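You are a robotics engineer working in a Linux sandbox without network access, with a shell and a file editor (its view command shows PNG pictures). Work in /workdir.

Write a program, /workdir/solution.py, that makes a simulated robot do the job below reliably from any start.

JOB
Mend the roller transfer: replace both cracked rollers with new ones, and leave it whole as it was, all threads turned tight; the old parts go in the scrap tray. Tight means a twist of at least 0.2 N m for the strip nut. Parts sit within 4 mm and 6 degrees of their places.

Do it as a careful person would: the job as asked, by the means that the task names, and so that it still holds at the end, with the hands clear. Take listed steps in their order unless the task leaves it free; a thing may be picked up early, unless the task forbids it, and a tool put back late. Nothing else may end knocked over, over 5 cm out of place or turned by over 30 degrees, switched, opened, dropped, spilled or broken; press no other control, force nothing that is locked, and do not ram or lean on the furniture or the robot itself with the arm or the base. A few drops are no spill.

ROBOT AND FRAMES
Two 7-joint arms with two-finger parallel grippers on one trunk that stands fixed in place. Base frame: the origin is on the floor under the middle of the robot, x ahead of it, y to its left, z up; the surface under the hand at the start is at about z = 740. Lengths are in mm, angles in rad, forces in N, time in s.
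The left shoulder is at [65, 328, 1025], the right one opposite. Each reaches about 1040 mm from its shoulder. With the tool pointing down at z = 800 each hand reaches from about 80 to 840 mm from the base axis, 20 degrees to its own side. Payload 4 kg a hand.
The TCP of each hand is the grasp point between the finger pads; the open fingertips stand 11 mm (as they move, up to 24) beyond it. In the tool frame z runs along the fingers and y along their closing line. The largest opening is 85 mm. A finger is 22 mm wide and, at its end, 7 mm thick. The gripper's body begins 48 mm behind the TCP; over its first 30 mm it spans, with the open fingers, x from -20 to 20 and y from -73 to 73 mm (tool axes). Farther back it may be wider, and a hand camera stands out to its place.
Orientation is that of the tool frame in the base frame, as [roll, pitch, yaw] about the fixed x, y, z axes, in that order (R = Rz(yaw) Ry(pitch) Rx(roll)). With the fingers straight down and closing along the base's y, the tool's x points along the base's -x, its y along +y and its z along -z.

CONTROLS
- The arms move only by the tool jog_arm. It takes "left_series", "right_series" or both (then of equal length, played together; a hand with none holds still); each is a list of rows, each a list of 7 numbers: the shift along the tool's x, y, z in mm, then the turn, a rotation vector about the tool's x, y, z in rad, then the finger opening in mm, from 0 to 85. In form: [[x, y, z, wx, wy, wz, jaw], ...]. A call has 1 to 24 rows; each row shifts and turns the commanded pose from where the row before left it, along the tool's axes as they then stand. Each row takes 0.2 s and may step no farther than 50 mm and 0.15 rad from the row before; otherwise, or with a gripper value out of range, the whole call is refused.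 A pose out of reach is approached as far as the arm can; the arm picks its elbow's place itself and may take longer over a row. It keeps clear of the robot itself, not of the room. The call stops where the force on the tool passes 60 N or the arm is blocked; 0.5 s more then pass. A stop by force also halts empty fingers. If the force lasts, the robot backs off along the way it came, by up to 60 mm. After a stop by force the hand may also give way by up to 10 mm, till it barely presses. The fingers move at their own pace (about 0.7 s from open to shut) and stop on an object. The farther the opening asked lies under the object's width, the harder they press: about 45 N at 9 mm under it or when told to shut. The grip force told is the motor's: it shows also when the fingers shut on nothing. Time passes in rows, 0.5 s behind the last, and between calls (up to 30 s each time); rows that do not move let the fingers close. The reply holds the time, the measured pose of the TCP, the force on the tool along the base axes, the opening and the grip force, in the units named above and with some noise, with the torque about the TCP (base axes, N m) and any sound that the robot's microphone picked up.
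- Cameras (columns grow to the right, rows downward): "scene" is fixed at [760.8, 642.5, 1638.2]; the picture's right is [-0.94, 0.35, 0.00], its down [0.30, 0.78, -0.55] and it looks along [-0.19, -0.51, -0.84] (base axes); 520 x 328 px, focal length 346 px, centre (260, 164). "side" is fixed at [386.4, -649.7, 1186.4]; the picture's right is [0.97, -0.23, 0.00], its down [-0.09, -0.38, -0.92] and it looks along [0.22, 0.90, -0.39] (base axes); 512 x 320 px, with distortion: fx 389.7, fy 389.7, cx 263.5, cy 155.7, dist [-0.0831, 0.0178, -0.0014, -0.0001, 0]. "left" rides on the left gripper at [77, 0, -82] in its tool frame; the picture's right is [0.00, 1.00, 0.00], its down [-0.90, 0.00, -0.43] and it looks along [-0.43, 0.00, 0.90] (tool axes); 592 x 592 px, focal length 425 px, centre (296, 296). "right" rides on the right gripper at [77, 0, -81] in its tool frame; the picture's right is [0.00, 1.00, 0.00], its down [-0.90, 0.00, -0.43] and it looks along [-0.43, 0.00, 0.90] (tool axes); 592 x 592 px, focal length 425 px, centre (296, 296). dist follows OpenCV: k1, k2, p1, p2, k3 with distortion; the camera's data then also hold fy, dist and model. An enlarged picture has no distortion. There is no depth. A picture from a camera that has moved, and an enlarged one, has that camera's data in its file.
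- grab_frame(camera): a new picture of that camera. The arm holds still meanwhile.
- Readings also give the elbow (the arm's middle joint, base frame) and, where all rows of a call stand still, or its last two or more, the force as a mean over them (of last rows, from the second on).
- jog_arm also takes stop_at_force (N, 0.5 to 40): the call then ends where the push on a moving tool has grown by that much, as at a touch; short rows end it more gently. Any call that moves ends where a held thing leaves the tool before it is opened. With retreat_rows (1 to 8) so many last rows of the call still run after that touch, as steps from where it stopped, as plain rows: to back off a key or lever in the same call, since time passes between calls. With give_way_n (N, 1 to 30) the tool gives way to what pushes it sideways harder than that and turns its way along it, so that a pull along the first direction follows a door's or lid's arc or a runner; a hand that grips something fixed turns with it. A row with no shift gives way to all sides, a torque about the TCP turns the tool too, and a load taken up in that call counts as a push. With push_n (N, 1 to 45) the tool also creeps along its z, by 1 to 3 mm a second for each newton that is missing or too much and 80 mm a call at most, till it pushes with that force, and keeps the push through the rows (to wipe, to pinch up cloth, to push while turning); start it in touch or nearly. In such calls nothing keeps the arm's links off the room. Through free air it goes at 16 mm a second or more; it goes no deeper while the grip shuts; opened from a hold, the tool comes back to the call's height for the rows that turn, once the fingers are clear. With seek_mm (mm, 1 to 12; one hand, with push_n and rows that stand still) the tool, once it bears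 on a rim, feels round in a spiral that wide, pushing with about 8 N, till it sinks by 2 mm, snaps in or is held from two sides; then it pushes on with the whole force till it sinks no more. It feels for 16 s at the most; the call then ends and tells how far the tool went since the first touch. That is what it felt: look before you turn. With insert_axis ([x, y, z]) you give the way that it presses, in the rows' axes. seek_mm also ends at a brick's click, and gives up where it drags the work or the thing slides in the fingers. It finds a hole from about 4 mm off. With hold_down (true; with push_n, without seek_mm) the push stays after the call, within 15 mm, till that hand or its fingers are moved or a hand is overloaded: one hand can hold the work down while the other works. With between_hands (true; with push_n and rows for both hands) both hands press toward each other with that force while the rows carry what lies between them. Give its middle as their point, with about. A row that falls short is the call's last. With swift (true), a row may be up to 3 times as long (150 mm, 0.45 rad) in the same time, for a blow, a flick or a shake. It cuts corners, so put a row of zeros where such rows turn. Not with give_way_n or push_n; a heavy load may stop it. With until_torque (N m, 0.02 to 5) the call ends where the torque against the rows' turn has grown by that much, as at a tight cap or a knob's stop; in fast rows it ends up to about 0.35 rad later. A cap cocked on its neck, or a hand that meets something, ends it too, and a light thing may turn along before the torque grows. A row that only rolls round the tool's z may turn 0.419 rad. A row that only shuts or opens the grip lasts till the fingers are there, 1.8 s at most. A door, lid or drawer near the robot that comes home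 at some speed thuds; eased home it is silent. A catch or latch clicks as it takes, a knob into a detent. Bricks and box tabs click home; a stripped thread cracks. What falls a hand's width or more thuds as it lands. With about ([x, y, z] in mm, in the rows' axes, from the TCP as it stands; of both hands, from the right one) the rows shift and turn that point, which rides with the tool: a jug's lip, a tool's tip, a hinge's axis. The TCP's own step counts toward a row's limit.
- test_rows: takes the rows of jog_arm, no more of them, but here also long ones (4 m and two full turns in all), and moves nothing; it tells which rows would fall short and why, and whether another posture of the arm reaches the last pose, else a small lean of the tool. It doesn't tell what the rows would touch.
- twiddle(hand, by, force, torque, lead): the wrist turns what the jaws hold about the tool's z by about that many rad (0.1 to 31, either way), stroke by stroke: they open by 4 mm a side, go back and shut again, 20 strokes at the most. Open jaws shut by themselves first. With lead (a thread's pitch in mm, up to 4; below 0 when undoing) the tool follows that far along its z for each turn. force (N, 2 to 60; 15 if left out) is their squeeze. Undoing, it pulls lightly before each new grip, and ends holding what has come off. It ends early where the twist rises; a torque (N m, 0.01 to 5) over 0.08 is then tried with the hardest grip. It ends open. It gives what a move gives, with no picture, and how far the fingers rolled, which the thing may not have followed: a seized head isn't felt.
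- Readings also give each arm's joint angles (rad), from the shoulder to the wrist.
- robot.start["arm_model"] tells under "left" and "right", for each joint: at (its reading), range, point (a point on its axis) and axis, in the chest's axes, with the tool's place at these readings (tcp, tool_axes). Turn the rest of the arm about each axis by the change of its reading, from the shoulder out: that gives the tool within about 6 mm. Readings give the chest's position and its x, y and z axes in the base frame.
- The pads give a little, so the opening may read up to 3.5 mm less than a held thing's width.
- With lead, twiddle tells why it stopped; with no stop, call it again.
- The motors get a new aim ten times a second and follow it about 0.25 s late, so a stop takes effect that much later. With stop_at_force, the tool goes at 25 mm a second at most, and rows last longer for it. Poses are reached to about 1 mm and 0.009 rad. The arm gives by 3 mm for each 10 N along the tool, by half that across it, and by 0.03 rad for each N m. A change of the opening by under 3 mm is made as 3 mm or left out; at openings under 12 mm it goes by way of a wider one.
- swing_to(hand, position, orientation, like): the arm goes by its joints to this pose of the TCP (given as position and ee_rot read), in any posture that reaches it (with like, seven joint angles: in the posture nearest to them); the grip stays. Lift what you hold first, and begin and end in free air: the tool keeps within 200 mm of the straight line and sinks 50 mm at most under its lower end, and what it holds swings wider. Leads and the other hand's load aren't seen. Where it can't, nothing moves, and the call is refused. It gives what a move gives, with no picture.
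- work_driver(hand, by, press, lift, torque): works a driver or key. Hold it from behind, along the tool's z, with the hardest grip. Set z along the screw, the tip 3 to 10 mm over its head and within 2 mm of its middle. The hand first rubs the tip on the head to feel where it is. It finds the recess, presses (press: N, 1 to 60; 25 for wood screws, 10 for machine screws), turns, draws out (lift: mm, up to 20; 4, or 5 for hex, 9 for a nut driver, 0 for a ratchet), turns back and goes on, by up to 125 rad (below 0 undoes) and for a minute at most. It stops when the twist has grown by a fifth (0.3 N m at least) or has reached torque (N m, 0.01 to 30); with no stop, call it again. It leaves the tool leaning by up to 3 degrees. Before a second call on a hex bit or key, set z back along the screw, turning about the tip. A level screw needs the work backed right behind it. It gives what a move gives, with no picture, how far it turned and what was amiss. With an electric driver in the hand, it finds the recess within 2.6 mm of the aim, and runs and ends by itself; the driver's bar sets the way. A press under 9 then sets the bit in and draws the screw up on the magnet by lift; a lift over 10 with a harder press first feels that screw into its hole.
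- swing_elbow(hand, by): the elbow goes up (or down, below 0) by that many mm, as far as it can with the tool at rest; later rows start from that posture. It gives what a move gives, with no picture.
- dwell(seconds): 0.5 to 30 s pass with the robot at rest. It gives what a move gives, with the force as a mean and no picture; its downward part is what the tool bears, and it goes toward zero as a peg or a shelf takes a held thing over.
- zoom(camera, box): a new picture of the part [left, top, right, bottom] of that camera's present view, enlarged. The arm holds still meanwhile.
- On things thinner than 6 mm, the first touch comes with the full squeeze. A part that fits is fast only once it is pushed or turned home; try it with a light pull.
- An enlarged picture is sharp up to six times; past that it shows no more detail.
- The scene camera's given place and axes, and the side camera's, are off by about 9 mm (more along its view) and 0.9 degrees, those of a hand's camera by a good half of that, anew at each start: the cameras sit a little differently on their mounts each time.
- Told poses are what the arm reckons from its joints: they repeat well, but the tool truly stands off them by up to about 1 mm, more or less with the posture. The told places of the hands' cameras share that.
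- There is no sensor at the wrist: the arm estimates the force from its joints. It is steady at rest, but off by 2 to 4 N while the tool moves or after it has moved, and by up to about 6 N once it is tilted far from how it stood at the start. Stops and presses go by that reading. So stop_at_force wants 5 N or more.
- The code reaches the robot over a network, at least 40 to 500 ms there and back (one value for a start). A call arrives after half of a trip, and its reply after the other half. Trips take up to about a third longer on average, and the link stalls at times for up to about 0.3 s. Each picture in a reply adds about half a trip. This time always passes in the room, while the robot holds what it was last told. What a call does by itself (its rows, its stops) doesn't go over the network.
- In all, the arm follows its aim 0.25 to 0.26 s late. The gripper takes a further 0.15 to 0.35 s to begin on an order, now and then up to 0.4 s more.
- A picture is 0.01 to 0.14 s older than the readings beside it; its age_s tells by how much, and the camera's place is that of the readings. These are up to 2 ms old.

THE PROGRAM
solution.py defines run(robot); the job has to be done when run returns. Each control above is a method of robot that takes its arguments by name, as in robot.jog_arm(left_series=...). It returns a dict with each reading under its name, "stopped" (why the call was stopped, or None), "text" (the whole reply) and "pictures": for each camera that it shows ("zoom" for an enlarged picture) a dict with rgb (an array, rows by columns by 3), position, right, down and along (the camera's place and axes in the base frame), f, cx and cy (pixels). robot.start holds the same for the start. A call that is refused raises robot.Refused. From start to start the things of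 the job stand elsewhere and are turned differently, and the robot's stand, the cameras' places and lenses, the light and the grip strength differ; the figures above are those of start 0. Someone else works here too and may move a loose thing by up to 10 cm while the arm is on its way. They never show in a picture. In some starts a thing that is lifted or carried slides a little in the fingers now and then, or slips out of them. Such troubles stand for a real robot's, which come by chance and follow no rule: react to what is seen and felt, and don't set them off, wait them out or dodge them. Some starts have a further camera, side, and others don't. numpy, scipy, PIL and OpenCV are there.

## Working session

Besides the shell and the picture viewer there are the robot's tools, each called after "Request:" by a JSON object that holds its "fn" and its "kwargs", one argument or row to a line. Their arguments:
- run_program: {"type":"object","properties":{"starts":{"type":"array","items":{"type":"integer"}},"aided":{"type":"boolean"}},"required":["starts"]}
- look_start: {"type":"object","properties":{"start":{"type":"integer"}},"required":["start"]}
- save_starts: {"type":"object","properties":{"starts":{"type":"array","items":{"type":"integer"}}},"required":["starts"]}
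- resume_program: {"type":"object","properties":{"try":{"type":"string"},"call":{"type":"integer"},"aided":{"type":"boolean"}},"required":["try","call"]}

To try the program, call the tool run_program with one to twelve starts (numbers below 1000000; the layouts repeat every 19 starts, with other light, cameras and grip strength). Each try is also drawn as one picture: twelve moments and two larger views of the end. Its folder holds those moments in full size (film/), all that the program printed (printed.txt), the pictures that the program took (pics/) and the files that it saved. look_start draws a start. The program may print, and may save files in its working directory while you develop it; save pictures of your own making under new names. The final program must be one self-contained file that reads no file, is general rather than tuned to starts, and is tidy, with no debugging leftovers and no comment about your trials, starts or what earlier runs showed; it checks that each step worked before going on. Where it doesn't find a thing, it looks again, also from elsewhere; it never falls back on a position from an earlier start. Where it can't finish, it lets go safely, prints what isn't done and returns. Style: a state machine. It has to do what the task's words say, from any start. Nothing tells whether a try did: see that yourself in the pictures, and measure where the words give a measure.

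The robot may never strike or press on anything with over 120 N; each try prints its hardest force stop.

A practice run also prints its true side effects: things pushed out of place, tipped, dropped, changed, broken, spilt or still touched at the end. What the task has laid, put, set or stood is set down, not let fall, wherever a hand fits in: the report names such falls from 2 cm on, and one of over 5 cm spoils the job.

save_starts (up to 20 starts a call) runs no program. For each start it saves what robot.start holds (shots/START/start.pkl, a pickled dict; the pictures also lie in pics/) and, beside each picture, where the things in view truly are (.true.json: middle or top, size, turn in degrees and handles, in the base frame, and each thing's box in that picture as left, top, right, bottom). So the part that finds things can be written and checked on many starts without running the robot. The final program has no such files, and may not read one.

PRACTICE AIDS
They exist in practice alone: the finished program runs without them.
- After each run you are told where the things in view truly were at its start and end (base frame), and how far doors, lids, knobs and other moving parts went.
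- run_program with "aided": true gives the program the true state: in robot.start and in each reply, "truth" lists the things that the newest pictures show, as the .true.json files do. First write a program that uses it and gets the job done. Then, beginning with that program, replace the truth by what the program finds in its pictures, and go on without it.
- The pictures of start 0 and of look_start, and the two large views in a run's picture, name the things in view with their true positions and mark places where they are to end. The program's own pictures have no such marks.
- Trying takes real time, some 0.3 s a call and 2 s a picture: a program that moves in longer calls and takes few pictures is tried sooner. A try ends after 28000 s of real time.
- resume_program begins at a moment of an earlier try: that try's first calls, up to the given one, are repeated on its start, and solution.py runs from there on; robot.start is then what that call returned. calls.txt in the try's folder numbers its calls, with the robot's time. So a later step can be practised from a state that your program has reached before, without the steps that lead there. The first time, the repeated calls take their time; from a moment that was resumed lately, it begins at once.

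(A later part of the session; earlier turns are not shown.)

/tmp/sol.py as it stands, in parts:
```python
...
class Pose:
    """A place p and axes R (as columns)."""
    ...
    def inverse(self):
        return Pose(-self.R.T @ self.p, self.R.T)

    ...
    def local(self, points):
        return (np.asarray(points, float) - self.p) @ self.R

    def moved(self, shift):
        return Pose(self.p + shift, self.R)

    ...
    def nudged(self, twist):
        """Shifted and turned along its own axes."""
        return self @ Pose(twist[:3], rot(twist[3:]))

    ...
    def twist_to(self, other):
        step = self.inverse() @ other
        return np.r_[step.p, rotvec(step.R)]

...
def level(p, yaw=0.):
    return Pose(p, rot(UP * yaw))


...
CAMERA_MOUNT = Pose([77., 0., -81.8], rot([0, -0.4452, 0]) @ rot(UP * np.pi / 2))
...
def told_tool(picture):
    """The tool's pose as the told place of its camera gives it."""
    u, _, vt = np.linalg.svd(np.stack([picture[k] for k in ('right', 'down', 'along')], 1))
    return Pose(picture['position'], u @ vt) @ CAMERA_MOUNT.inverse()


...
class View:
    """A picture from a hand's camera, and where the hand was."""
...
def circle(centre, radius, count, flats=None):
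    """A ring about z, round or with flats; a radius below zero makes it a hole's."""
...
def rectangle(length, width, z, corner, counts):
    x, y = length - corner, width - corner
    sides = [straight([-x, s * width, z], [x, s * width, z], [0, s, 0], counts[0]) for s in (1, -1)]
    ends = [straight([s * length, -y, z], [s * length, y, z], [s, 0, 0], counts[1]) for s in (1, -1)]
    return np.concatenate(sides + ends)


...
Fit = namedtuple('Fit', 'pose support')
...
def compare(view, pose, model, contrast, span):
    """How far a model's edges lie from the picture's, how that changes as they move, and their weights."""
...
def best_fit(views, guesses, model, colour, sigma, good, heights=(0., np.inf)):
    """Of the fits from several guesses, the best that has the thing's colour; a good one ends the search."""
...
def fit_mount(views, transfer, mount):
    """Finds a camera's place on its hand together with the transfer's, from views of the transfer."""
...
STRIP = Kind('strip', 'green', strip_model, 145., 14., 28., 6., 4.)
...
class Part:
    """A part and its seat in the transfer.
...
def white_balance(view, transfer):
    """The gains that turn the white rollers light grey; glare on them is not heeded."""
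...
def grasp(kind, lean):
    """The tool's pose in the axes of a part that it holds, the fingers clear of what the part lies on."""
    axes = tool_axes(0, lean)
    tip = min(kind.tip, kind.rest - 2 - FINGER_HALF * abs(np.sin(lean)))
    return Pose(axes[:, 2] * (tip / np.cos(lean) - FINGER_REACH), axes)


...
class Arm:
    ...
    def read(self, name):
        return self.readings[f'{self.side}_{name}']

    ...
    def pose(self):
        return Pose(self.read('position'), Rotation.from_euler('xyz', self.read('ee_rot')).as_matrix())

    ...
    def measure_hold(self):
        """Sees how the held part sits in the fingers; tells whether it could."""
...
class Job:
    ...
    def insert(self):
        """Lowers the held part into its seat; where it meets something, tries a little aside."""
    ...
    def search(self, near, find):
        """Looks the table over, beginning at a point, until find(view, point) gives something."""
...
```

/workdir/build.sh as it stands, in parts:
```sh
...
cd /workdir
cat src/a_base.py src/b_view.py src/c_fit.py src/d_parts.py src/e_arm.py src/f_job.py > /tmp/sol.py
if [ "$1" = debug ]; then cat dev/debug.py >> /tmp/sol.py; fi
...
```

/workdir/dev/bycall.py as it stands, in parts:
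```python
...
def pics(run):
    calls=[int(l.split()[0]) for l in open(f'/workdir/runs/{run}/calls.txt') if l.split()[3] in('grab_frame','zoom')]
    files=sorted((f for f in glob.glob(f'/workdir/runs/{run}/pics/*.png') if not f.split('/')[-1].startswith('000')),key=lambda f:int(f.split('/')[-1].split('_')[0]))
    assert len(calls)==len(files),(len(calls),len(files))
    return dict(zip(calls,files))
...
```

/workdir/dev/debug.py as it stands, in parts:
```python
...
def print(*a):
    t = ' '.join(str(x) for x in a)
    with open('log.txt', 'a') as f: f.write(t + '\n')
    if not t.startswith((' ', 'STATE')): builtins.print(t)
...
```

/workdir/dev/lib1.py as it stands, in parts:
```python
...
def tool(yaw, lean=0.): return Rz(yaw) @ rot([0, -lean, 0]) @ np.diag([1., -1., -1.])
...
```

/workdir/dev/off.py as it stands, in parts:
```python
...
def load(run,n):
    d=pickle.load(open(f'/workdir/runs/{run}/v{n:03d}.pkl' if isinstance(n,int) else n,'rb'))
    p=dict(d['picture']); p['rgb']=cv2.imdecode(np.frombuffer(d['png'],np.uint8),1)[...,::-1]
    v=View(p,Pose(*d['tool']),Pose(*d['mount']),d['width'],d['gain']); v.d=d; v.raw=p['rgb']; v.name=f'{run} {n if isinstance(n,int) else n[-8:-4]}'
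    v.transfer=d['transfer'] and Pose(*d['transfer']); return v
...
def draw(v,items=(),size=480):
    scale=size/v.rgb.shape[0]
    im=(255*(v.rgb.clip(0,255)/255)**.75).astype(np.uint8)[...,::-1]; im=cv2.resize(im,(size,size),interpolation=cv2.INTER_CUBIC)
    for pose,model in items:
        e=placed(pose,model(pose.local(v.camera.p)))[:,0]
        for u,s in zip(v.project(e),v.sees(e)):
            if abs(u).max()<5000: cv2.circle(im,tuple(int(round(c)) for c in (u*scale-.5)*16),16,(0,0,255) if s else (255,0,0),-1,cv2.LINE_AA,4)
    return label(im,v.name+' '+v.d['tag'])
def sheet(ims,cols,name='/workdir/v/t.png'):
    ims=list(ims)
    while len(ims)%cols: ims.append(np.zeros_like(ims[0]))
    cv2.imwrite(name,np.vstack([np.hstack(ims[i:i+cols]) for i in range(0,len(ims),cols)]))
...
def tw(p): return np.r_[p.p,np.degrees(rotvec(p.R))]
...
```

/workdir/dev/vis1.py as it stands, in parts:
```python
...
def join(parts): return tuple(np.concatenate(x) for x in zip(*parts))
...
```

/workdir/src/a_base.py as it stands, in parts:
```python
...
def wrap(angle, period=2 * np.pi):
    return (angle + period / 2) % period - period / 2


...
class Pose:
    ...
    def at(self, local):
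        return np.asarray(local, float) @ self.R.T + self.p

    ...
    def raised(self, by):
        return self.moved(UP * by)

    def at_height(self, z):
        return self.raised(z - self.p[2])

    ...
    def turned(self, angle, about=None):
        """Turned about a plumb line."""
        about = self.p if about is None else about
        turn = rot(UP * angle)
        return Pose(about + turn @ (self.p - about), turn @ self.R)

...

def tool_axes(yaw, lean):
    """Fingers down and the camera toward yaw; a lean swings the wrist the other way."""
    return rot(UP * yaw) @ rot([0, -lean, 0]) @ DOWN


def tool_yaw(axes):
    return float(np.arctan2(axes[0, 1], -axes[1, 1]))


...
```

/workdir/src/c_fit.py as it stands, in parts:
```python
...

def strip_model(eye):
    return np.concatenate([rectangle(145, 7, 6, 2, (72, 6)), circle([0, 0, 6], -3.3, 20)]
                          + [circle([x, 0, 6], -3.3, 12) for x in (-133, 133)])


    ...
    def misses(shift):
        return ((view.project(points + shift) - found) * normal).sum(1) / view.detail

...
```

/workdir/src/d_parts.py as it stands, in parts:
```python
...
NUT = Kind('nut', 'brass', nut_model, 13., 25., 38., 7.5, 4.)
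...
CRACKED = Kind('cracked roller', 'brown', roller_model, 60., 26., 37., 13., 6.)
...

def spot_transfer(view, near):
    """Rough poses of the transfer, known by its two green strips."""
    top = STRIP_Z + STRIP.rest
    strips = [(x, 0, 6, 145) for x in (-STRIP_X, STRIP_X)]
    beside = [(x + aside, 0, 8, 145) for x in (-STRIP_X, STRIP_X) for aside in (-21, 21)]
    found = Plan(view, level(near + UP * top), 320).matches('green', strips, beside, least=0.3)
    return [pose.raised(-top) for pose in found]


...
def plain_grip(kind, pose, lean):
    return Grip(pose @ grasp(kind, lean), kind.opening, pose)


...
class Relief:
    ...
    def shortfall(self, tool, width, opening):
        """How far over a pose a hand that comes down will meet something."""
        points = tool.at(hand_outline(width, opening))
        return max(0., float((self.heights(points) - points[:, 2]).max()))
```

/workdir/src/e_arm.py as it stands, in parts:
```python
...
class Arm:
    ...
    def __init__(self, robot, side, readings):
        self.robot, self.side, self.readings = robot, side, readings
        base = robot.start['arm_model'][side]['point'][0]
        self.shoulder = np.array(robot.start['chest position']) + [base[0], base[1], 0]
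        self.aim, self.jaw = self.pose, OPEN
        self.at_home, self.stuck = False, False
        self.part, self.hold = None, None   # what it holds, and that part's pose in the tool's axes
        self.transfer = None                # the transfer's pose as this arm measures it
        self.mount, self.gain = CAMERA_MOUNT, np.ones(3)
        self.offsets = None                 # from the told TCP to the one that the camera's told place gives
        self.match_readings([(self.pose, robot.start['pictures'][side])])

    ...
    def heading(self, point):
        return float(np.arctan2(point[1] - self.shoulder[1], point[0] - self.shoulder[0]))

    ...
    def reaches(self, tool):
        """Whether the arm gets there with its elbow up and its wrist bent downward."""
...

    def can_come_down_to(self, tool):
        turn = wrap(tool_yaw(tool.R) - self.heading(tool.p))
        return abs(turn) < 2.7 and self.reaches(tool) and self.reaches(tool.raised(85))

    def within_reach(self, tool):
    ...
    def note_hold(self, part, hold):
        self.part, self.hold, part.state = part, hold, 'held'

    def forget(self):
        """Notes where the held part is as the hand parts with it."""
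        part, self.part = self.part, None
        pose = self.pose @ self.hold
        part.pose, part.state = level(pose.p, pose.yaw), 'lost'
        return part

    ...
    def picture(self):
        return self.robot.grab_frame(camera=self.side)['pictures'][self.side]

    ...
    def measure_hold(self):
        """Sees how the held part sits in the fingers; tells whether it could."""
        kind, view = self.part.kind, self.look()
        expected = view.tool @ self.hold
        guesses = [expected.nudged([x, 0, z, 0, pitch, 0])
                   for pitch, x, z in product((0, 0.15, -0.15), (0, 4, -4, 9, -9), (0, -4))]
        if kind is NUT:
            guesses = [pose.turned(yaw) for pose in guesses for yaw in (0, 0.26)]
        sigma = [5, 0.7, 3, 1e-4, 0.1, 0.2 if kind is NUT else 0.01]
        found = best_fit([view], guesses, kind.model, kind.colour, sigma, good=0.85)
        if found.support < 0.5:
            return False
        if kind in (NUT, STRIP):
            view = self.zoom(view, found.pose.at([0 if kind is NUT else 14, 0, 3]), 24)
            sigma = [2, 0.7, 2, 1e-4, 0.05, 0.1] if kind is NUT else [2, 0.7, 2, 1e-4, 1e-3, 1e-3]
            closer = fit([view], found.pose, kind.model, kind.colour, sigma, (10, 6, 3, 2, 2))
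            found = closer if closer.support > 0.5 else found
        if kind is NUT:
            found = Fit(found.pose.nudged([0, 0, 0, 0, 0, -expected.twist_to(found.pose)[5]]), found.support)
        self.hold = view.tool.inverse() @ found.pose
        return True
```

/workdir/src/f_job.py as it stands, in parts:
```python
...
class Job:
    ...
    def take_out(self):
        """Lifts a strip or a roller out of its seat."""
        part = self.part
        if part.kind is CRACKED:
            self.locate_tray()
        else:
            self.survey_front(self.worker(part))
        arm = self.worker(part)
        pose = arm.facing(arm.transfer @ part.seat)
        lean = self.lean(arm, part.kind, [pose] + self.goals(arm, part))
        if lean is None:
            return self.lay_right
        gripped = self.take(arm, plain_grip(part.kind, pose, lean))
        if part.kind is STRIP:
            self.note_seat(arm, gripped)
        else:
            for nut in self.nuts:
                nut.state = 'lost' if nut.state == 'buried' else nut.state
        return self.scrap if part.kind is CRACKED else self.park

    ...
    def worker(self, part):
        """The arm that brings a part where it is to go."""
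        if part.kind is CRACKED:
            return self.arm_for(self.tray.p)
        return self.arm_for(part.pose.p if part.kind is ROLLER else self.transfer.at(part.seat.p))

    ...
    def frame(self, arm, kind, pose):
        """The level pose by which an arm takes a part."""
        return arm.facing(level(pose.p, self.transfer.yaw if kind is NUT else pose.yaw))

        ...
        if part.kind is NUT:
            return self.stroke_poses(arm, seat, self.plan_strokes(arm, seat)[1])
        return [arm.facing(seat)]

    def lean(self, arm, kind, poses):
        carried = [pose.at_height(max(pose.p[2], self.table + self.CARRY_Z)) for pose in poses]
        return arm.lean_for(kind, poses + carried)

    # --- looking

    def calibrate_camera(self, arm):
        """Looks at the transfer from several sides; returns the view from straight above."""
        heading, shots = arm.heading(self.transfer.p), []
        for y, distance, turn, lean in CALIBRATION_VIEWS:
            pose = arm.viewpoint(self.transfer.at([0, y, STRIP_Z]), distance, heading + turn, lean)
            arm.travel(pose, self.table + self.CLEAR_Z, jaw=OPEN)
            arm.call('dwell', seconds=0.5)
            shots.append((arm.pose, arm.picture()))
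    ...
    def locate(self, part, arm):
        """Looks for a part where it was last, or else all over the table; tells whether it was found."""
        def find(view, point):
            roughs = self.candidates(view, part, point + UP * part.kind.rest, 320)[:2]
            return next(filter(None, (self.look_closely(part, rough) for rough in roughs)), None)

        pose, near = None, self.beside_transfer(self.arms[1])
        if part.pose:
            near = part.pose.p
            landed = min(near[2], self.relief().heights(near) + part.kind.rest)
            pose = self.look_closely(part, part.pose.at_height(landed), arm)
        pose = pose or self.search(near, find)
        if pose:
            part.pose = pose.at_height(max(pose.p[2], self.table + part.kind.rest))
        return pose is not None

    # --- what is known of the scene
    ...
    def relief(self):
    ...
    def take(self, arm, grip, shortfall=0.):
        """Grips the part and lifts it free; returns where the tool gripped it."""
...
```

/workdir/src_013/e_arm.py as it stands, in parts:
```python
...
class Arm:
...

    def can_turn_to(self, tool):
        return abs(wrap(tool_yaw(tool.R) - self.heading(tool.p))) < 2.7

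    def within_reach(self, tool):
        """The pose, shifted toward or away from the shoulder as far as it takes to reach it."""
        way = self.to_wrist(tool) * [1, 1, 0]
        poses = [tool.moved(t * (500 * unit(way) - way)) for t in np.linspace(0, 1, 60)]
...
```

```bash
cd /workdir && cat > /tmp/t3.py <<'EOF'
exec(open('/workdir/dev/off.py').read())
import json
sys.path.insert(0,'/workdir/dev'); import bycall
def pic(f):
    d=json.load(open(f[:-4]+'.json')); d={k:np.array(v) if isinstance(v,list) else v for k,v in d.items()}
    d['rgb']=cv2.imread(f)[...,::-1]; return d
P=bycall.pics('023_start74')
def view(c,mount,width,gain=np.ones(3)):
    p=pic(P[c]); v=View(p,told_tool(p).moved([.48,-.14,0]),mount,width,gain); v.name=str(c); v.d={'tag':''}; return v
vs=[view(c,CAMERA_MOUNT,85) for c in (11,14,17,20,23,26,29,32)]
found,mount=fit_mount(vs,level([570,-50,740]),CAMERA_MOUNT)
print(tw(found.pose),found.support,CAMERA_MOUNT.twist_to(mount)*[1,1,1,57,57,57])
gain=white_balance(vs[0],found.pose)
class A(Arm):
    def __init__(s,c): s.c=c; s.part=Part(STRIP,None,'held')
    def look(s): s.v=view(s.c,mount,14,gain); return s.v
    def zoom(s,*a): s.z=view(s.c+1,mount,14,gain); return s.z
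_f=fit
def fit(*a,**k):
    r=_f(*a,**k); print('     fit',a[0][0].tool.local(r.pose.p),'pitch %.2f'%np.degrees(np.arcsin(r.pose.R[2,0])),'%.2f'%r.support); return r
ims=[]
for cs,lean in (((154,),0.1),((245,255,261),0.1),((478,),0.1)):
    hold=grasp(STRIP,lean).inverse()
    for c in cs:
        a=A(c); a.hold=hold; a.measure_hold(); hold=a.hold
        print(c,'tool',a.v.tool.p,a.v.tool.R[:,2],'hold',hold.p,'part',(a.v.tool@hold).p)
        if c in(154,245,478): ims.append(draw(a.z,[(a.z.tool@hold,strip_model)],400))
sheet(ims,3)
EOF
python3 /tmp/t3.py
```

```text
[570.02 -48.98 740.71   0.     0.     0.05] 0.9923430321592649 [ 3.65 -0.23 -2.72  0.15  0.29 -0.03]
     fit [ 0.65 -0.3  21.93] pitch 0.08 0.86
     fit [ 0.37 -0.34 22.32] pitch 0.08 0.67
154 tool [639.22 -56.15 843.06] [-0.01  0.29 -0.96] hold [ 0.37 -0.34 22.32] part [638.76 -49.32 821.81]
     fit [-0.1  -0.31 20.98] pitch 0.40 0.76
     fit [-0.14 -0.31 21.04] pitch 0.42 0.76
     fit [ 4.   -0.3  21.32] pitch 0.36 0.76
     fit [ 3.99 -0.31 21.39] pitch 0.39 0.76
     fit [-0.15 -0.31 21.  ] pitch 0.41 0.76
     fit [-0.18 -0.32 21.04] pitch 0.43 0.76
     fit [ 8.98 -0.3  21.74] pitch 0.32 0.76
     fit [ 8.97 -0.3  21.81] pitch 0.36 0.76
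     fit [-8.96 -0.33 20.26] pitch 0.46 0.77
     fit [-8.97 -0.33 20.33] pitch 0.51 0.77
     fit [-0.08 -0.31 20.95] pitch 0.36 0.76
     fit [-0.12 -0.31 21.01] pitch 0.38 0.76
     fit [ 4.02 -0.3  21.31] pitch 0.33 0.76
     fit [ 4.64 -0.31 21.33] pitch 0.30 0.76
     fit [-0.14 -0.31 20.98] pitch 0.37 0.76
     fit [-0.17 -0.31 21.03] pitch 0.39 0.76
     fit [ 9.02 -0.3  21.71] pitch 0.28 0.76
     fit [ 9.58 -0.3  21.96] pitch 0.39 0.76
     fit [-8.97 -0.32 20.23] pitch 0.44 0.77
     fit [-8.35 -0.32 20.22] pitch 0.40 0.76
     fit [-0.11 -0.31 21.  ] pitch 0.43 0.76
     fit [-0.14 -0.32 21.04] pitch 0.44 0.76
     fit [ 3.97 -0.3  21.34] pitch 0.40 0.76
     fit [ 3.39 -0.31 21.34] pitch 0.43 0.77
     fit [-3.98 -0.32 20.6 ] pitch 0.41 0.76
     fit [-0.19 -0.32 21.05] pitch 0.45 0.76
     fit [ 8.95 -0.3  21.75] pitch 0.36 0.76
     fit [ 8.35 -0.3  21.75] pitch 0.36 0.76
     fit [-8.95 -0.33 20.29] pitch 0.50 0.77
     fit [-9.54 -0.33 20.26] pitch 0.45 0.77
     fit [ 3.26 -0.32 21.44] pitch 0.43 0.42
245 tool [639.42 -51.07 847.13] [-0.    0.1  -0.99] hold [ 3.25 -0.2  21.62] part [639.12 -45.66 825.95]
     fit [ 3.27 -0.33 21.41] pitch 0.18 0.74
     fit [ 3.26 -0.33 21.47] pitch 0.23 0.74
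     fit [ 7.25 -0.32 21.8 ] pitch 0.18 0.74
     fit [ 7.24 -0.32 21.86] pitch 0.23 0.74
     fit [-0.26 -0.33 21.17] pitch 0.24 0.74
     fit [-0.25 -0.33 21.18] pitch 0.21 0.74
     fit [12.21 -0.31 22.4 ] pitch 0.19 0.74
     fit [12.21 -0.31 22.44] pitch 0.18 0.74
     fit [-5.7  -0.33 20.6 ] pitch 0.29 0.77
     fit [-0.34 -0.33 21.15] pitch 0.19 0.75
     fit [ 3.3  -0.33 21.4 ] pitch 0.14 0.74
     fit [ 3.87 -0.33 21.6 ] pitch 0.20 0.74
     fit [ 7.28 -0.32 21.79] pitch 0.14 0.74
     fit [ 7.85 -0.32 21.95] pitch 0.17 0.74
     fit [-0.24 -0.33 21.16] pitch 0.19 0.74
     fit [-0.25 -0.33 21.2 ] pitch 0.21 0.74
     fit [12.22 -0.31 22.4 ] pitch 0.15 0.74
     fit [12.83 -0.31 22.42] pitch 0.12 0.74
     fit [-5.66 -0.33 20.57] pitch 0.23 0.77
     fit [-0.39 -0.33 21.18] pitch 0.21 0.75
     fit [ 3.24 -0.33 21.44] pitch 0.24 0.74
     fit [ 2.64 -0.33 21.43] pitch 0.26 0.76
     fit [ 7.22 -0.32 21.83] pitch 0.24 0.74
     fit [ 6.62 -0.32 21.8 ] pitch 0.26 0.76
     fit [-0.25 -0.33 21.17] pitch 0.25 0.74
     fit [-0.27 -0.33 21.2 ] pitch 0.27 0.74
     fit [12.2  -0.31 22.4 ] pitch 0.22 0.74
     fit [11.6  -0.31 22.32] pitch 0.25 0.74
     fit [-5.73 -0.33 20.6 ] pitch 0.32 0.76
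     fit [-6.33 -0.33 20.47] pitch 0.22 0.75
     fit [-5.77 -0.34 20.66] pitch 0.23 0.91
255 tool [638.27 -55.31 846.11] [-0.   0.1 -1. ] hold [-5.77 -0.34 20.66] part [637.92 -59.01 824.99]
     fit [-5.75 -0.33 20.44] pitch -0.40 0.75
     fit [ 0.01 -0.33 21.07] pitch -0.31 0.76
     fit [ 0.12 -0.32 20.98] pitch -0.30 0.76
     fit [ 0.07 -0.32 21.06] pitch -0.31 0.76
     fit [-9.73 -0.34 20.04] pitch -0.42 0.75
     fit [-9.73 -0.34 20.1 ] pitch -0.39 0.75
     fit [ 3.19 -0.33 21.47] pitch -0.25 0.76
     fit [ 3.19 -0.33 21.52] pitch -0.22 0.76
     fit [-14.71  -0.35  19.64] pitch -0.30 0.76
     fit [-14.72  -0.35  19.69] pitch -0.27 0.76
     fit [ 0.04 -0.33 21.01] pitch -0.35 0.76
     fit [ 0.03 -0.32 21.05] pitch -0.32 0.76
     fit [ 0.13 -0.32 20.97] pitch -0.37 0.76
     fit [ 0.1  -0.32 21.03] pitch -0.36 0.76
     fit [-9.69 -0.34 20.05] pitch -0.42 0.75
     fit [-9.13 -0.34 20.27] pitch -0.30 0.76
     fit [ 3.21 -0.33 21.45] pitch -0.30 0.76
     fit [ 3.83 -0.32 21.43] pitch -0.33 0.75
     fit [-14.68  -0.35  19.61] pitch -0.32 0.76
     fit [-14.09  -0.35  19.7 ] pitch -0.35 0.75
     fit [-5.78 -0.33 20.46] pitch -0.38 0.75
     fit [ 0.01 -0.32 21.06] pitch -0.25 0.75
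     fit [ 0.11 -0.32 21.  ] pitch -0.30 0.76
     fit [ 0.06 -0.33 21.07] pitch -0.27 0.76
     fit [-9.76 -0.34 20.07] pitch -0.40 0.75
     fit [-10.36  -0.34  20.11] pitch -0.30 0.75
     fit [ 3.19 -0.33 21.48] pitch -0.22 0.76
     fit [ 2.58 -0.33 21.32] pitch -0.30 0.76
     fit [-14.74  -0.35  19.66] pitch -0.29 0.76
     fit [-15.34  -0.35  19.59] pitch -0.37 0.76
     fit [-8.96 -0.33 20.18] pitch -0.30 0.65
261 tool [638.72 -63.78 846.71] [-0.    0.09 -1.  ] hold [-8.96 -0.33 20.18] part [638.4  -70.89 825.81]
     fit [ 0.08 -0.35 20.32] pitch 0.09 0.76
     fit [ 0.6  -0.35 20.4 ] pitch 0.13 0.76
     fit [ 4.06 -0.34 20.68] pitch 0.12 0.76
     fit [ 4.06 -0.34 20.73] pitch 0.13 0.76
     fit [-3.91 -0.36 19.94] pitch 0.10 0.76
     fit [-3.91 -0.36 20.  ] pitch 0.13 0.76
     fit [ 9.04 -0.32 21.13] pitch 0.05 0.76
     fit [ 9.04 -0.32 21.18] pitch 0.06 0.76
     fit [-8.88 -0.37 19.45] pitch -0.00 0.76
     fit [-8.89 -0.37 19.52] pitch 0.03 0.76
     fit [ 0.29 -0.34 20.31] pitch 0.05 0.76
     fit [ 1.49 -0.34 20.45] pitch 0.04 0.76
     fit [ 4.19 -0.33 20.66] pitch 0.09 0.75
     fit [ 4.78 -0.33 20.74] pitch 0.04 0.76
     fit [-3.79 -0.35 19.93] pitch 0.09 0.76
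     fit [-3.2  -0.35 20.01] pitch 0.05 0.76
     fit [ 9.17 -0.32 21.17] pitch 0.05 0.76
     fit [ 9.76 -0.32 21.25] pitch -0.00 0.76
     fit [-8.78 -0.37 19.49] pitch -0.00 0.76
     fit [-8.2  -0.37 19.63] pitch 0.03 0.76
     fit [ 0.67 -0.35 20.43] pitch 0.10 0.76
     fit [-0.63 -0.35 20.41] pitch 0.11 0.76
     fit [ 3.94 -0.34 20.7 ] pitch 0.12 0.75
     fit [ 3.35 -0.34 20.78] pitch 0.10 0.76
     fit [-4.01 -0.36 19.98] pitch 0.10 0.76
     fit [-4.61 -0.36 20.04] pitch 0.11 0.76
     fit [ 8.91 -0.32 21.11] pitch 0.05 0.76
     fit [ 8.32 -0.32 21.12] pitch 0.11 0.76
     fit [-8.99 -0.37 19.48] pitch 0.04 0.75
     fit [-9.59 -0.37 19.5 ] pitch 0.12 0.76
     fit [-9.7  -0.38 19.49] pitch 0.12 0.52
478 tool [639.33 -50.27 847.  ] [ 0.    0.09 -1.  ] hold [-9.7  -0.38 19.49] part [638.99 -58.09 826.68]
```

View /workdir/v/t.png

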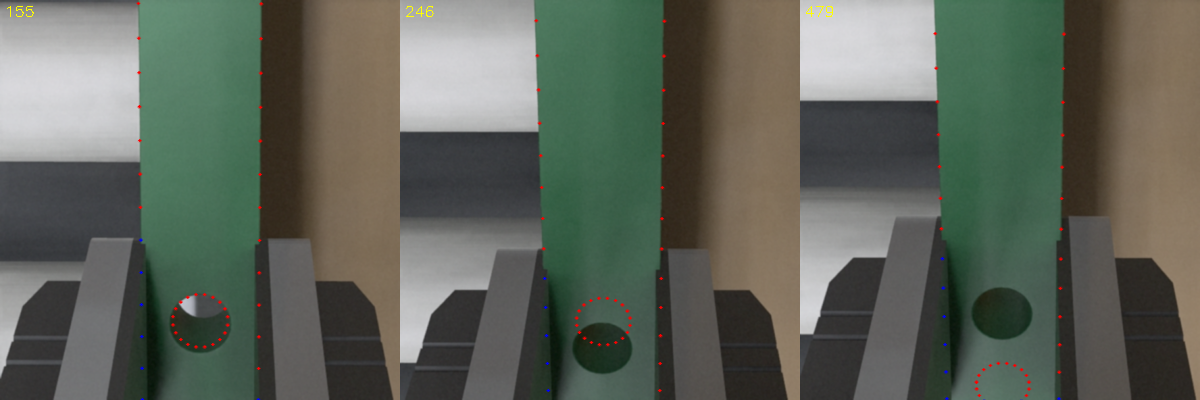

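```bash
cd /workdir && cat > /tmp/t4.py <<'EOF'
exec(open('/workdir/dev/off.py').read())
import json
sys.path.insert(0,'/workdir/dev'); import bycall
pairs=[]
for run in sorted(glob.glob('/workdir/runs/01[4-9]_start*')):
    L=open(run+'/log.txt').read().split('\n') if os.path.exists(run+'/log.txt') else []
    ns=[(int(l.split()[0][1:]),l) for l in L if l.startswith('    v') and 'hold strip' in l]
    for (n,l),(m,k) in zip(ns,ns[1:]):
        if m==n+1 and ' f42' in l+' ' or m==n+1 and int(l.split(' f')[1].split()[0])<500:
            if int(k.split(' f')[1].split()[0])>600 and os.path.exists(f'{run}/v{n:03d}.pkl'): pairs.append((run.split('/')[-1],n))
print(len(pairs)); pickle.dump(pairs,open('/tmp/pairs.pkl','wb'))
import re
for run in sorted(glob.glob('/workdir/runs/01[679]_start*')):
    L=open(run+'/log.txt').read().split('\n')
    print(run[-11:],' '.join((('h'+re.search(r'\[\s*(\S+)',l).group(1)) if 'HOLD' in l else 'L'+l.split()[-1]) for l in L if l.startswith(('    HOLD strip','    LOWERED strip'))))
EOF
python3 /tmp/t4.py | cut -c1-150
```

```text
249
016_start19 h0.6 L0.5 h0.73 L1.0 h-0.22 L0.7 h0.63 L0.2
016_start20 h2.77 L1.0 h0.49 L1.1 h-0.5 L0.4 h-0.35 L0.1
016_start21 h-2.06 L-0.1 h0.52 L0.9 h-1.28 L0.1 h-0.46 L-0.0
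016_start22 h0.41 L0.2 h0.03 L0.4
016_start23 h-0.43 L1.2 h0.64 L1.3 h0.72 L0.1 h0.8 L0.7
016_start24 h0.23 L0.2 h2.01 L1.0 h1.04 L0.3 h-0.1 L0.1
016_start25 h-0.01 L0.2 h1.52 L0.2 h0.5 L0.2 h0.72 L0.2
016_start26 h0.21 L-0.5 h-1.13 L-0.4 L-1.0 h-0.09 L0.5 h-0.82 L-0.0
016_start27 h2.03 L0.9 h2.7 L0.7 h1.74 L0.8 h2.73 L4.5 h2.74 L5.0 h2.73 L0.5
016_start28 h0.78 L0.6 h0.14 L0.2 h0.97 L0.8 h0.87 L0.5
016_start29 h1.39 L0.6 h1.62 L0.5 h-0.39 L9.4 h-0.42 L0.5 h0.5 L4.2 h0.7 L0.7
016_start30 h0.15 L0.5 h1.42 L0.5 h-0.13 L1.0 h2.34 L0.9
017_start21 h-1.13 h1.3 L0.9 h0.19 L0.9 h0.15 L0.3
017_start22 h0.01 L0.1 h0.61 L0.3 h-0.07 L9.3 h0.06 L1.0 h0.46 L0.7
017_start26 h0.24 L0.9 h1.1 L1.0 h0.53 L0.6 h-0.55 L0.4
017_start31 h1.13 L0.6 h1.54 L0.9 h1.22 L0.5 h0.59 L0.2
017_start32 h4.06 L1.2 h1.44 L0.8 h1.17 L0.6 h2.23 L25.9 h2.16 L25.7 h2.13 L25.6 h2.14 L25.6 h2.09 L25.6 h2.15 L25.8 h2.05 L25.4 h2.11 L25.7 h2.13 L25
017_start33 h1.69 L0.4 h0.91 L0.4 h0.23 L0.9 h0.96 L0.5
017_start34 h-0.65 L0.7 h1.68 L1.0 h0.03 L0.4 h0.56 L8.9 h0.57 L25.3 h0.53 L0.1
017_start35 h0.41 L1.0 h0.76 L1.2 h-0.34 L0.3 h2.26 L0.4
017_start36 h1.18 L-0.4 h1.34 L-0.4 h-0.03 L0.4 h-0.36 L0.4
017_start37 h2.47 L-0.8 h1.96 L-0.3 L-0.0 h2.3 L0.9 h1.2 L9.0 h1.26 L0.3
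017_start38 h1.02 L-0.3 h1.76 L-0.2 h0.33 L8.8 h0.41 L9.5 h0.4 L0.3 h2.53 L24.8 h2.45 L25.0 h2.45 L-0.1
017_start39 h0.42 L0.6 h0.98 L0.3 h-0.59 L0.1 h-0.58 L0.2
019_start40 h0.2 L0.5 h1.46 L0.3 h0.65 L0.5 h1.94 L8.9 h1.98 L0.3
019_start41 h-0.02 L0.1 h-0.22 L1.6 h0.32 L1.2 h-1.5 L3.9 h-1.47 L25.0 h-1.46 L0.3
019_start42 h0.93 L-0.2 h1.18 L0.3 h-0.31 L0.8 h0.63 L1.4
019_start43 h1.78 L-0.0 h2.79 L-0.2 h0.94 L0.5 h1.05 L0.2
019_start44 h1.19 L0.4 h1.49 L0.6 h0.72 L0.4 h-0.76 L0.2
019_start45 h-0.56 L0.3 h0.43 L0.7 h-0.47 L0.2 h0.81 L0.6
019_start46 h1.59 L1.3 h0.54 L2.2 h0.59 L-0.3 L-2.7 h1.24 L0.2 h1.05 L0.1
019_start47 h-1.46 L-0.2 h1.39 L0.8 h0.4 L0.8 h1.12 L0.0
019_start48 h0.59 L-0.2 h1.71 L0.5 h-0.07 L0.2 h-0.25 L0.0
019_start49 h-0.21 L0.6 h1.05 L1.2 h0.28 L0.6 h0.2 L-0.2
019_start50 h0.5 L1.9 h0.06 L1.7 h-0.01 L1.9 h0.89 L0.3
019_start51 h1.38 L1.0 h1.71 L0.9 h-0.1 L1.9 h1.67 L0.3
```

```bash
cd /workdir && cat > /tmp/t5.py <<'EOF'
exec(open('/workdir/dev/off.py').read())
import json
sys.path.insert(0,'/workdir/dev'); import bycall
def pic(f):
    d=json.load(open(f[:-4]+'.json')); d={k:np.array(v) if isinstance(v,list) else v for k,v in d.items()}
    d['rgb']=cv2.imread(f)[...,::-1]; return d
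P=bycall.pics('023_start74')
def view(c,mount,width,gain=np.ones(3)):
    p=pic(P[c]); v=View(p,told_tool(p).moved([.48,-.14,0]),mount,width,gain); v.name='74 '+str(c); v.d={'tag':''}; return v
vs=[view(c,CAMERA_MOUNT,85) for c in (11,14,17,20,23,26,29,32)]
found,mount=fit_mount(vs,level([570,-50,740]),CAMERA_MOUNT); gain=white_balance(vs[0],found.pose)
cases=[(view(c,mount,14,gain),view(c+1,mount,14,gain),grasp(STRIP,l).inverse()) for c,l in ((154,.3),(245,.1),(255,.1),(478,.1),(501,.3))]
seen=Counter()
for run,n in pickle.load(open('/tmp/pairs.pkl','rb')):
    seen[run]+=1
    if seen[run]<=5 and run>='016':
        v=load(run,n); cases.append((v,load(run,n+1),Pose(*v.d['hold'])))
for v,z,h in cases: v.raw=z.raw=None; v.d={'tag':''}; z.d={'tag':''}
EOF
cat /tmp/t5.py - > /tmp/t6.py <<'EOF'
def hole_model(eye): return circle([0,0,6],-3.3,36)
def hs(view,pose):
    _,_,m,w=compare(view,pose,hole_model,'any',2); return float(np.mean(w*(abs(m)<1.2))) if len(m) else 0
class A(Arm):
    def __init__(s,v,z,h): s.v,s.z,s.hold=v,z,h; s.part=Part(STRIP,None,'held')
    def look(s): return s.v
    def zoom(s,*a): return s.z
def varB(v,z,h):
    e=v.tool@h
    f=best_fit([v],[e.nudged([0,0,dz,0,p,0]) for p,dz in product((0,.15,-.15),(0,-4))],strip_model,'green',[1e-4,.7,3,1e-4,.1,.01],0.7)
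    fs=sorted([fit([v],f.pose.nudged([x,0,0,0,0,0]),hole_model,'any',[3,.2,1e-4,1e-4,1e-4,1e-4],(6,3,2,2)) for x in range(-12,13,2)],key=lambda f:-f.support)
    second=max([g.support for g in fs if np.linalg.norm(g.pose.p-fs[0].pose.p)>1.5],default=0)
    g=fit([z],fs[0].pose,strip_model,'any',[2,.7,2,1e-4,1e-3,1e-3],(6,3,2,2))
    return g.pose,fs[0].support,second,g.support
def varA(v,z,h):
    e=v.tool@h
    f=best_fit([v],[e.nudged([0,0,dz,0,p,0]) for p,dz in product((0,.15,-.15),(0,-4))],strip_model,'green',[1e-4,.7,3,1e-4,.1,.01],0.7)
    fs=sorted([fit([z],f.pose.nudged([x,0,0,0,0,0]),strip_model,'any',[2,.7,2,1e-4,1e-3,1e-3],(10,6,3,2,2)) for x in range(-9,10,3)],key=lambda f:-f.support)
    second=max([g.support for g in fs if np.linalg.norm(g.pose.p-fs[0].pose.p)>1.5],default=0)
    return fs[0].pose,fs[0].support,second
rows=[]; ims=[]
for v,z,h in cases:
    a=A(v,z,h); a.measure_hold(); old=z.tool@a.hold
    b=varB(v,z,h); c=varA(v,z,h)
    rows.append([hs(z,old),hs(z,b[0]),hs(z,c[0]),b[1],b[2],b[3],c[1],c[2],*a.hold.p[[0,2]],*z.tool.local(b[0].p)[[0,2]],*z.tool.local(c[0].p)[[0,2]]])
    ims.append((rows[-1][1],z,b[0]))
r=np.array(rows); print(len(r)); print(r[:5])
for i,n in enumerate('hole_old hole_B hole_A B_wide B_second B_zoom A_best A_second oldx oldz Bx Bz Ax Az'.split()): print(n,np.percentile(r[:,i],[0,5,50,95,100]),'sd %.2f'%r[:,i].std())
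print('B margin',np.sort(r[:,3]-r[:,4])[:6],'A margin',np.sort(r[:,6]-r[:,7])[:6])
sheet([draw(z,[(p,strip_model)],260) for _,z,p in sorted(ims,key=lambda t:t[0])[:4]],4)
EOF
time python3 /tmp/t6.py
```

```text
157
[[ 0.34  0.39  0.37  0.72  0.35  0.62  0.63  0.56  0.38 22.3  -0.38 22.17  0.3  22.51]
 [ 0.03  0.4   0.2   0.58  0.2   0.63  0.68  0.63  3.25 21.62  0.   21.11 -7.23 20.42]
 [ 0.    1.    1.    0.56  0.24  0.92  0.92  0.92 -9.66 20.35 -0.09 21.2  -0.09 21.2 ]
 [ 0.    0.44  0.44  0.53  0.14  0.68  0.68  0.51 -9.7  19.49  0.89 20.6   0.88 20.61]
 [ 0.34  0.39  0.36  0.61  0.34  0.59  0.61  0.56  0.56 23.36  0.04 22.89  0.71 23.11]]
hole_old [0.   0.27 0.33 0.42 0.5 ] sd 0.06
hole_B [0.17 0.36 0.44 0.54 1.  ] sd 0.08
hole_A [0.   0.33 0.44 0.55 1.  ] sd 0.11
B_wide [0.52 0.57 0.71 0.89 0.92] sd 0.09
B_second [0.14 0.17 0.28 0.37 0.41] sd 0.07
B_zoom [0.5  0.54 0.62 0.7  0.92] sd 0.05
A_best [0.5  0.54 0.62 0.71 0.92] sd 0.06
A_second [0.44 0.47 0.53 0.63 0.92] sd 0.06
oldx [-9.7  -1.13  0.59  2.37  4.06] sd 1.53
oldz [19.49 21.74 23.21 25.41 28.55] sd 1.13
Bx [-2.33 -1.33 -0.02  2.17  4.6 ] sd 1.10
Bz [19.31 20.71 22.89 25.34 27.86] sd 1.34
Ax [-8.93 -1.94 -0.03  2.8   4.59] sd 1.97
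Az [16.99 19.7  22.78 25.33 28.19] sd 1.70
B margin [0.16 0.17 0.19 0.22 0.22 0.23] A margin [0.   0.   0.   0.   0.01 0.01]
real	1m10.664s
user	1m9.288s
sys	0m1.352s
```

```bash
cd /workdir && cat /tmp/t5.py - > /tmp/t6.py <<'EOF'
def hm(r): return lambda eye: circle([0,0,6],-r,36)
out={}
ims=[]
for i,(v,z,h) in enumerate(cases):
    if i==2: continue
    e=v.tool@h
    f=best_fit([v],[e.nudged([0,0,dz,0,p,0]) for p,dz in product((0,.15,-.15),(0,-4))],strip_model,'green',[1e-4,.7,3,1e-4,.1,.01],0.7)
    for r in (3.3,3.5,3.7,3.9):
        fs=sorted([fit([v],f.pose.nudged([x,0,0,0,0,0]),hm(r),'any',[3,.3,1e-4,1e-4,1e-4,1e-4],(6,3,2,2)) for x in range(-12,13,3)],key=lambda f:-f.support)
        second=max([g.support for g in fs if np.linalg.norm(g.pose.p-fs[0].pose.p)>1.5],default=0)
        g=fit([z],fs[0].pose,hm(r),'any',[2,.3,1e-4,1e-4,1e-4,1e-4],(6,3,2,2))
        _,_,m,w=compare(z,g.pose,hm(r),'any',3)
        out.setdefault(r,[]).append([fs[0].support,second,g.support,np.average(m,weights=w+1e-6),w.mean(),z.tool.local(g.pose.p)[0]-z.tool.local(fs[0].pose.p)[0]])
for r,a in out.items():
    a=np.array(a); print(r)
    for i,n in enumerate('wide second zoom miss weight dx'.split()): print('  ',n,np.percentile(a[:,i],[0,5,50,95,100]))
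EOF
time python3 /tmp/t6.py
```

```text
3.3
   wide [0.53 0.56 0.7  0.86 0.95]
   second [0.13 0.17 0.29 0.39 0.43]
   zoom [0.16 0.36 0.45 0.56 0.64]
   miss [0.16 0.45 0.87 1.11 1.29]
   weight [0.3  0.63 0.75 0.86 1.  ]
   dx [-0.42 -0.18  0.03  0.23  0.39]
3.5
   wide [0.64 0.79 0.94 1.   1.  ]
   second [0.14 0.17 0.28 0.37 0.44]
   zoom [0.14 0.5  0.64 0.81 1.  ]
   miss [0.04 0.43 0.75 1.11 1.29]
   weight [0.34 0.9  1.   1.   1.  ]
   dx [-0.68 -0.26 -0.06  0.13  0.29]
3.7
   wide [0.58 0.73 0.92 1.   1.  ]
   second [0.12 0.15 0.27 0.35 0.45]
   zoom [0.21 0.81 0.97 1.   1.  ]
   miss [-0.89 -0.61 -0.35  0.27  0.5 ]
   weight [0.34 0.99 1.   1.   1.  ]
   dx [-0.62 -0.26 -0.03  0.19  0.27]
3.9
   wide [0.39 0.44 0.53 0.73 0.86]
   second [0.13 0.17 0.26 0.36 0.43]
   zoom [0.16 0.39 0.47 0.68 0.94]
   miss [-1.6  -1.41 -1.18 -0.8   0.44]
   weight [0.3  0.71 0.85 1.   1.  ]
   dx [-0.57 -0.22  0.01  0.28  0.55]
real	0m34.288s
user	0m32.879s
sys	0m1.395s
```

```bash
cd /workdir && cat /tmp/t5.py - > /tmp/t6.py <<'EOF'
def hole_model(eye): return circle([0,0,6],-3.65,36)
def sm2(eye): return np.concatenate([rectangle(145,7,6,2,(72,6)),circle([0,0,6],-3.65,20)]+[circle([x,0,6],-3.3,12) for x in (-133,133)])
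class A(Arm):
    def __init__(s,v,z,h): s.v,s.z,s.hold=v,z,h; s.part=Part(STRIP,None,'held')
    def look(s): return s.v
    def zoom(s,*a): return s.z
out={}
for i,(v,z,h) in enumerate(cases):
    if i==2 or abs(h.p[1])>1e-6: continue
    e=v.tool@h; res={}
    a=A(v,z,h); a.measure_hold(); res['old']=Fit(z.tool@a.hold,0)
    f=best_fit([v],[e.nudged([0,0,dz,0,p,0]) for p,dz in product((0,.15,-.15),(0,-4))],sm2,'green',[1e-4,.7,3,1e-4,.1,.01],0.7)
    def hole(view,pose,xs): return max((fit([view],pose.nudged([x,0,0,0,0,0]),hole_model,'any',[3,.3,1e-4,1e-4,1e-4,1e-4],(6,3,2,2)) for x in xs),key=lambda f:f.support)
    w=hole(v,f.pose,range(-12,13,3)); res['wide']=w
    res['zoom any']=fit([z],w.pose,sm2,'any',[2,.7,2,1e-4,1e-3,1e-3],(6,3,2,2))
    g=fit([z],w.pose,sm2,'green',[2,.7,2,1e-4,1e-3,1e-3],(10,6,3,2,2)); res['zoom green']=g
    res['zoom green+hole']=hole(z,g.pose,[0])
    res['zoom hole']=hole(z,w.pose,[0])
    for k,r in res.items(): out.setdefault(k,[]).append([*e.local(r.pose.p),r.support])
for k,a in out.items():
    a=np.array(a); q=np.percentile(a,[16,50,84],axis=0); print('%-16s'%k,len(a),'median',q[1],'spread',(q[2]-q[0])/2,'sd',a.std(0),'min sup %.2f'%a[:,3].min())
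EOF
time python3 /tmp/t6.py
```

```text
old              146 median [0.47 0.09 0.28 0.  ] spread [0.94 0.39 0.48 0.  ] sd [1.3  0.53 0.7  0.  ] min sup 0.00
wide             146 median [0.22 0.09 0.7  0.94] spread [0.81 0.41 0.83 0.05] sd [0.95 0.54 1.12 0.07] min sup 0.66
zoom any         146 median [0.13 0.09 0.3  0.9 ] spread [0.89 0.4  0.47 0.03] sd [0.94 0.53 0.71 0.05] min sup 0.45
zoom green       146 median [0.08 0.1  0.07 0.78] spread [0.91 0.4  0.52 0.04] sd [0.96 0.53 0.74 0.05] min sup 0.55
zoom green+hole  146 median [0.09 0.08 0.07 1.  ] spread [0.87 0.39 0.52 0.01] sd [0.96 0.53 0.74 0.02] min sup 0.86
zoom hole        146 median [0.17 0.09 0.7  1.  ] spread [0.8  0.39 0.83 0.03] sd [0.96 0.54 1.12 0.09] min sup 0.16
real	0m51.439s
user	0m50.385s
sys	0m1.171s
```

```bash
cd /workdir && rm -rf src_023 && cp -r src src_023 && python3 - <<'EOF'
def sub(path, old, new):
    s=open(path).read(); assert s.count(old)==1,(path,old,s.count(old)); open(path,'w').write(s.replace(old,new))
# the hole
sub('src/c_fit.py','''def strip_model(eye):
    return np.concatenate([rectangle(145, 7, 6, 2, (72, 6)), circle([0, 0, 6], -3.3, 20)]
''','''def hole_model(eye, count=36):
    return circle([0, 0, 6], -3.65, count)


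def strip_model(eye):
    return np.concatenate([rectangle(145, 7, 6, 2, (72, 6)), hole_model(eye, 20)]
''')
sub('src/d_parts.py','''def spot_transfer(view, near):''','''def find_hole(view, strip):
    """Slides a strip along itself onto its middle hole, which may show only as a darker green."""
    sigma = [3, 0.3, 1e-4, 1e-4, 1e-4, 1e-4]
    fits = [fit([view], strip.nudged([x, 0, 0, 0, 0, 0]), hole_model, 'any', sigma, (6, 3, 2, 2))
            for x in range(-18, 19, 3)]
    return max(fits, key=lambda found: found.support)


def measure_held(view, kind, expected):
    """Fits a part between the fingers, where it may have slid or tilted."""
    slides = (0,) if kind is STRIP else (0, 4, -4, 9, -9)
    guesses = [expected.nudged([x, 0, z, 0, pitch, 0])
               for pitch, x, z in product((0, 0.15, -0.15), slides, (0, -4))]
    if kind is NUT:
        guesses = [pose.turned(yaw) for pose in guesses for yaw in (0, 0.26)]
    sigma = [5, 0.7, 3, 1e-4, 0.1, 0.2 if kind is NUT else 0.01]
    found = best_fit([view], guesses, kind.model, kind.colour, sigma, good=0.85)
    return find_hole(view, found.pose) if kind is STRIP and found.support > 0.5 else found


def refine_held(view, kind, guess):
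    """The same for a nut or a strip in an enlarged picture."""
    sigma = [2, 0.7, 2, 1e-4, 0.05, 0.1] if kind is NUT else [2, 0.7, 2, 1e-4, 1e-3, 1e-3]
    found = fit([view], guess, kind.model, kind.colour, sigma, (10, 6, 3, 2, 2))
    return find_hole(view, found.pose) if kind is STRIP else found


def spot_transfer(view, near):''')
s=open('src/e_arm.py').read(); i=s.index("        guesses = [expected.nudged([x, 0, z, 0, pitch, 0])")
s=s[:i]+'''        pose, support = measure_held(view, kind, expected)
        if support < 0.5:
            return False
        if kind in (NUT, STRIP):
            view = self.zoom(view, pose.at([0 if kind is NUT else 14, 0, 3]), 24)
            closer = refine_held(view, kind, pose)
            pose = closer.pose if closer.support > 0.5 else pose
        if kind is NUT:
            pose = pose.nudged([0, 0, 0, 0, 0, -expected.twist_to(pose)[5]])
        self.hold = view.tool.inverse() @ pose
        return True
'''
open('src/e_arm.py','w').write(s)
# the way round
sub('src/a_base.py','''def tool_axes(yaw, lean):''','''def opposed(a, b):
    """Whether two poses of a long part lie end for end."""
    return bool(a.R[:, 0] @ b.R[:, 0] < 0)


def tool_axes(yaw, lean):''')
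sub('src/e_arm.py','''        self.transfer = None                # the''','''        self.reversed = False               # whether that pose lies end for end to the part's own
        self.transfer = None                # the''')
sub('src/e_arm.py','''        self.part, self.hold, part.state = part, hold, 'held'
''','''        self.part, self.hold, part.state = part, hold, 'held'
        self.reversed = opposed(self.pose @ hold, part.pose)
''')
sub('src/e_arm.py',"level(pose.p, pose.yaw), 'lost'","level(pose.p, pose.yaw + np.pi * self.reversed), 'lost'")
sub('src/f_job.py','''        if pose:
            part.pose = pose.at_height(''','''        if pose:
            if part.pose and opposed(pose, part.pose):
                pose = pose.nudged([0, 0, 0, 0, 0, np.pi])
            part.pose = pose.at_height(''')
sub('src/f_job.py','''        arm = self.worker(part)
        pose = self.frame(arm, kind, part.pose)
        lean = self.lean(arm, kind, [pose] + self.goals(arm, part))
        if lean is None or not part.upright:
            return self.lay_right
        grip = plain_grip(kind, pose, lean)
        if part.misses(grip.tool) > 1 or self.relief().shortfall(grip.tool, kind.width, grip.opening) > 2:
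            return self.lay_right
        self.take(arm, grip)
        return self.scrap if kind is CRACKED else self.insert
''','''        arm, relief = self.worker(part), self.relief()
        for grip in self.direct_grips(arm, part) if part.upright else []:
            if part.misses(grip.tool) < 2 and relief.shortfall(grip.tool, kind.width, grip.opening) <= 2:
                self.take(arm, grip)
                return self.scrap if kind is CRACKED else self.insert
        return self.lay_right
''')
sub('src/f_job.py','''    # --- looking
''','''    def direct_grips(self, arm, part):
        """Grips that reach a lying part and its goals; first one that puts a strip back as it came off."""
        goals, poses = self.goals(arm, part), [self.frame(arm, part.kind, part.pose)]
        if part.kind is STRIP and opposed(poses[0], part.pose) != opposed(goals[0], arm.transfer @ part.seat):
            poses.insert(0, poses[0].turned(np.pi))
        leans = [self.lean(arm, part.kind, [pose] + goals) for pose in poses]
        grips = [plain_grip(part.kind, pose, lean) for pose, lean in zip(poses, leans) if lean is not None]
        return [grip for grip in grips if arm.can_turn_to(grip.tool)]

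    # --- looking
''')
sub('src/e_arm.py','''    def can_come_down_to(self, tool):
        turn = wrap(tool_yaw(tool.R) - self.heading(tool.p))
        return abs(turn) < 2.7 and self.reaches(tool) and self.reaches(tool.raised(85))
''','''    def can_turn_to(self, tool):
        return abs(wrap(tool_yaw(tool.R) - self.heading(tool.p))) < 2.7

    def can_come_down_to(self, tool):
        return self.can_turn_to(tool) and self.reaches(tool) and self.reaches(tool.raised(85))
''')
EOF
awk 'length>110{print FILENAME": "FNR}' src/*.py; tail -22 src/e_arm.py
cat /tmp/t5.py - > /tmp/t6.py <<'EOF'
class A(Arm):
    def __init__(s,v,z,h): s.v,s.z,s.hold=v,z,h; s.part=Part(STRIP,None,'held')
    def look(s): return s.v
    def zoom(s,*a): return s.z
for slide in (0,6,-11):
    out=[]
    for i,(v,z,h) in enumerate(cases):
        if i==2 or abs(h.p[1])>1e-6 or (slide and i>5 and i%3): continue
        a=A(v,z,h.nudged([slide,0,0,0,0,0])); ok=a.measure_hold(); out.append([*h.local(a.hold.p),ok])
    a=np.array(out); print(slide,len(a),'ok',a[:,3].mean(),'x',np.percentile(a[:,0],[0,5,50,95,100]),'start 74:',a[:4,0])
print(found.support, tw(found.pose))
EOF
time python3 /tmp/t6.py
```

```text
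        return self.view_of(reply['pictures']['zoom'])

    def viewpoint(self, point, distance, yaw, lean):
        """A pose that shows a point over the fingers, a little above the picture's middle."""
        axes, sight = tool_axes(yaw, lean), distance * unit(np.array([0, -0.15, 1]))
        return self.within_reach(Pose(point - axes @ self.mount.at(sight), axes))

    def measure_hold(self):
        """Sees how the held part sits in the fingers; tells whether it could."""
        kind, view = self.part.kind, self.look()
        expected = view.tool @ self.hold
        pose, support = measure_held(view, kind, expected)
        if support < 0.5:
            return False
        if kind in (NUT, STRIP):
            view = self.zoom(view, pose.at([0 if kind is NUT else 14, 0, 3]), 24)
            closer = refine_held(view, kind, pose)
            pose = closer.pose if closer.support > 0.5 else pose
        if kind is NUT:
            pose = pose.nudged([0, 0, 0, 0, 0, -expected.twist_to(pose)[5]])
        self.hold = view.tool.inverse() @ pose
        return True
0 146 ok 1.0 x [-2.33 -1.19  0.1   1.91  4.29] start 74: [-0.34 -0.41  0.5   0.15]
6 53 ok 1.0 x [-1.8  -1.15  0.15  1.66  2.43] start 74: [-0.33 -0.43  0.51  0.15]
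-11 53 ok 1.0 x [-1.79 -1.15  0.14  1.67  2.43] start 74: [-0.35 -0.41  0.51  0.14]
0.9923430321592649 [570.02 -48.98 740.71   0.     0.     0.05]
real	0m38.826s
user	0m37.629s
sys	0m1.100s
```

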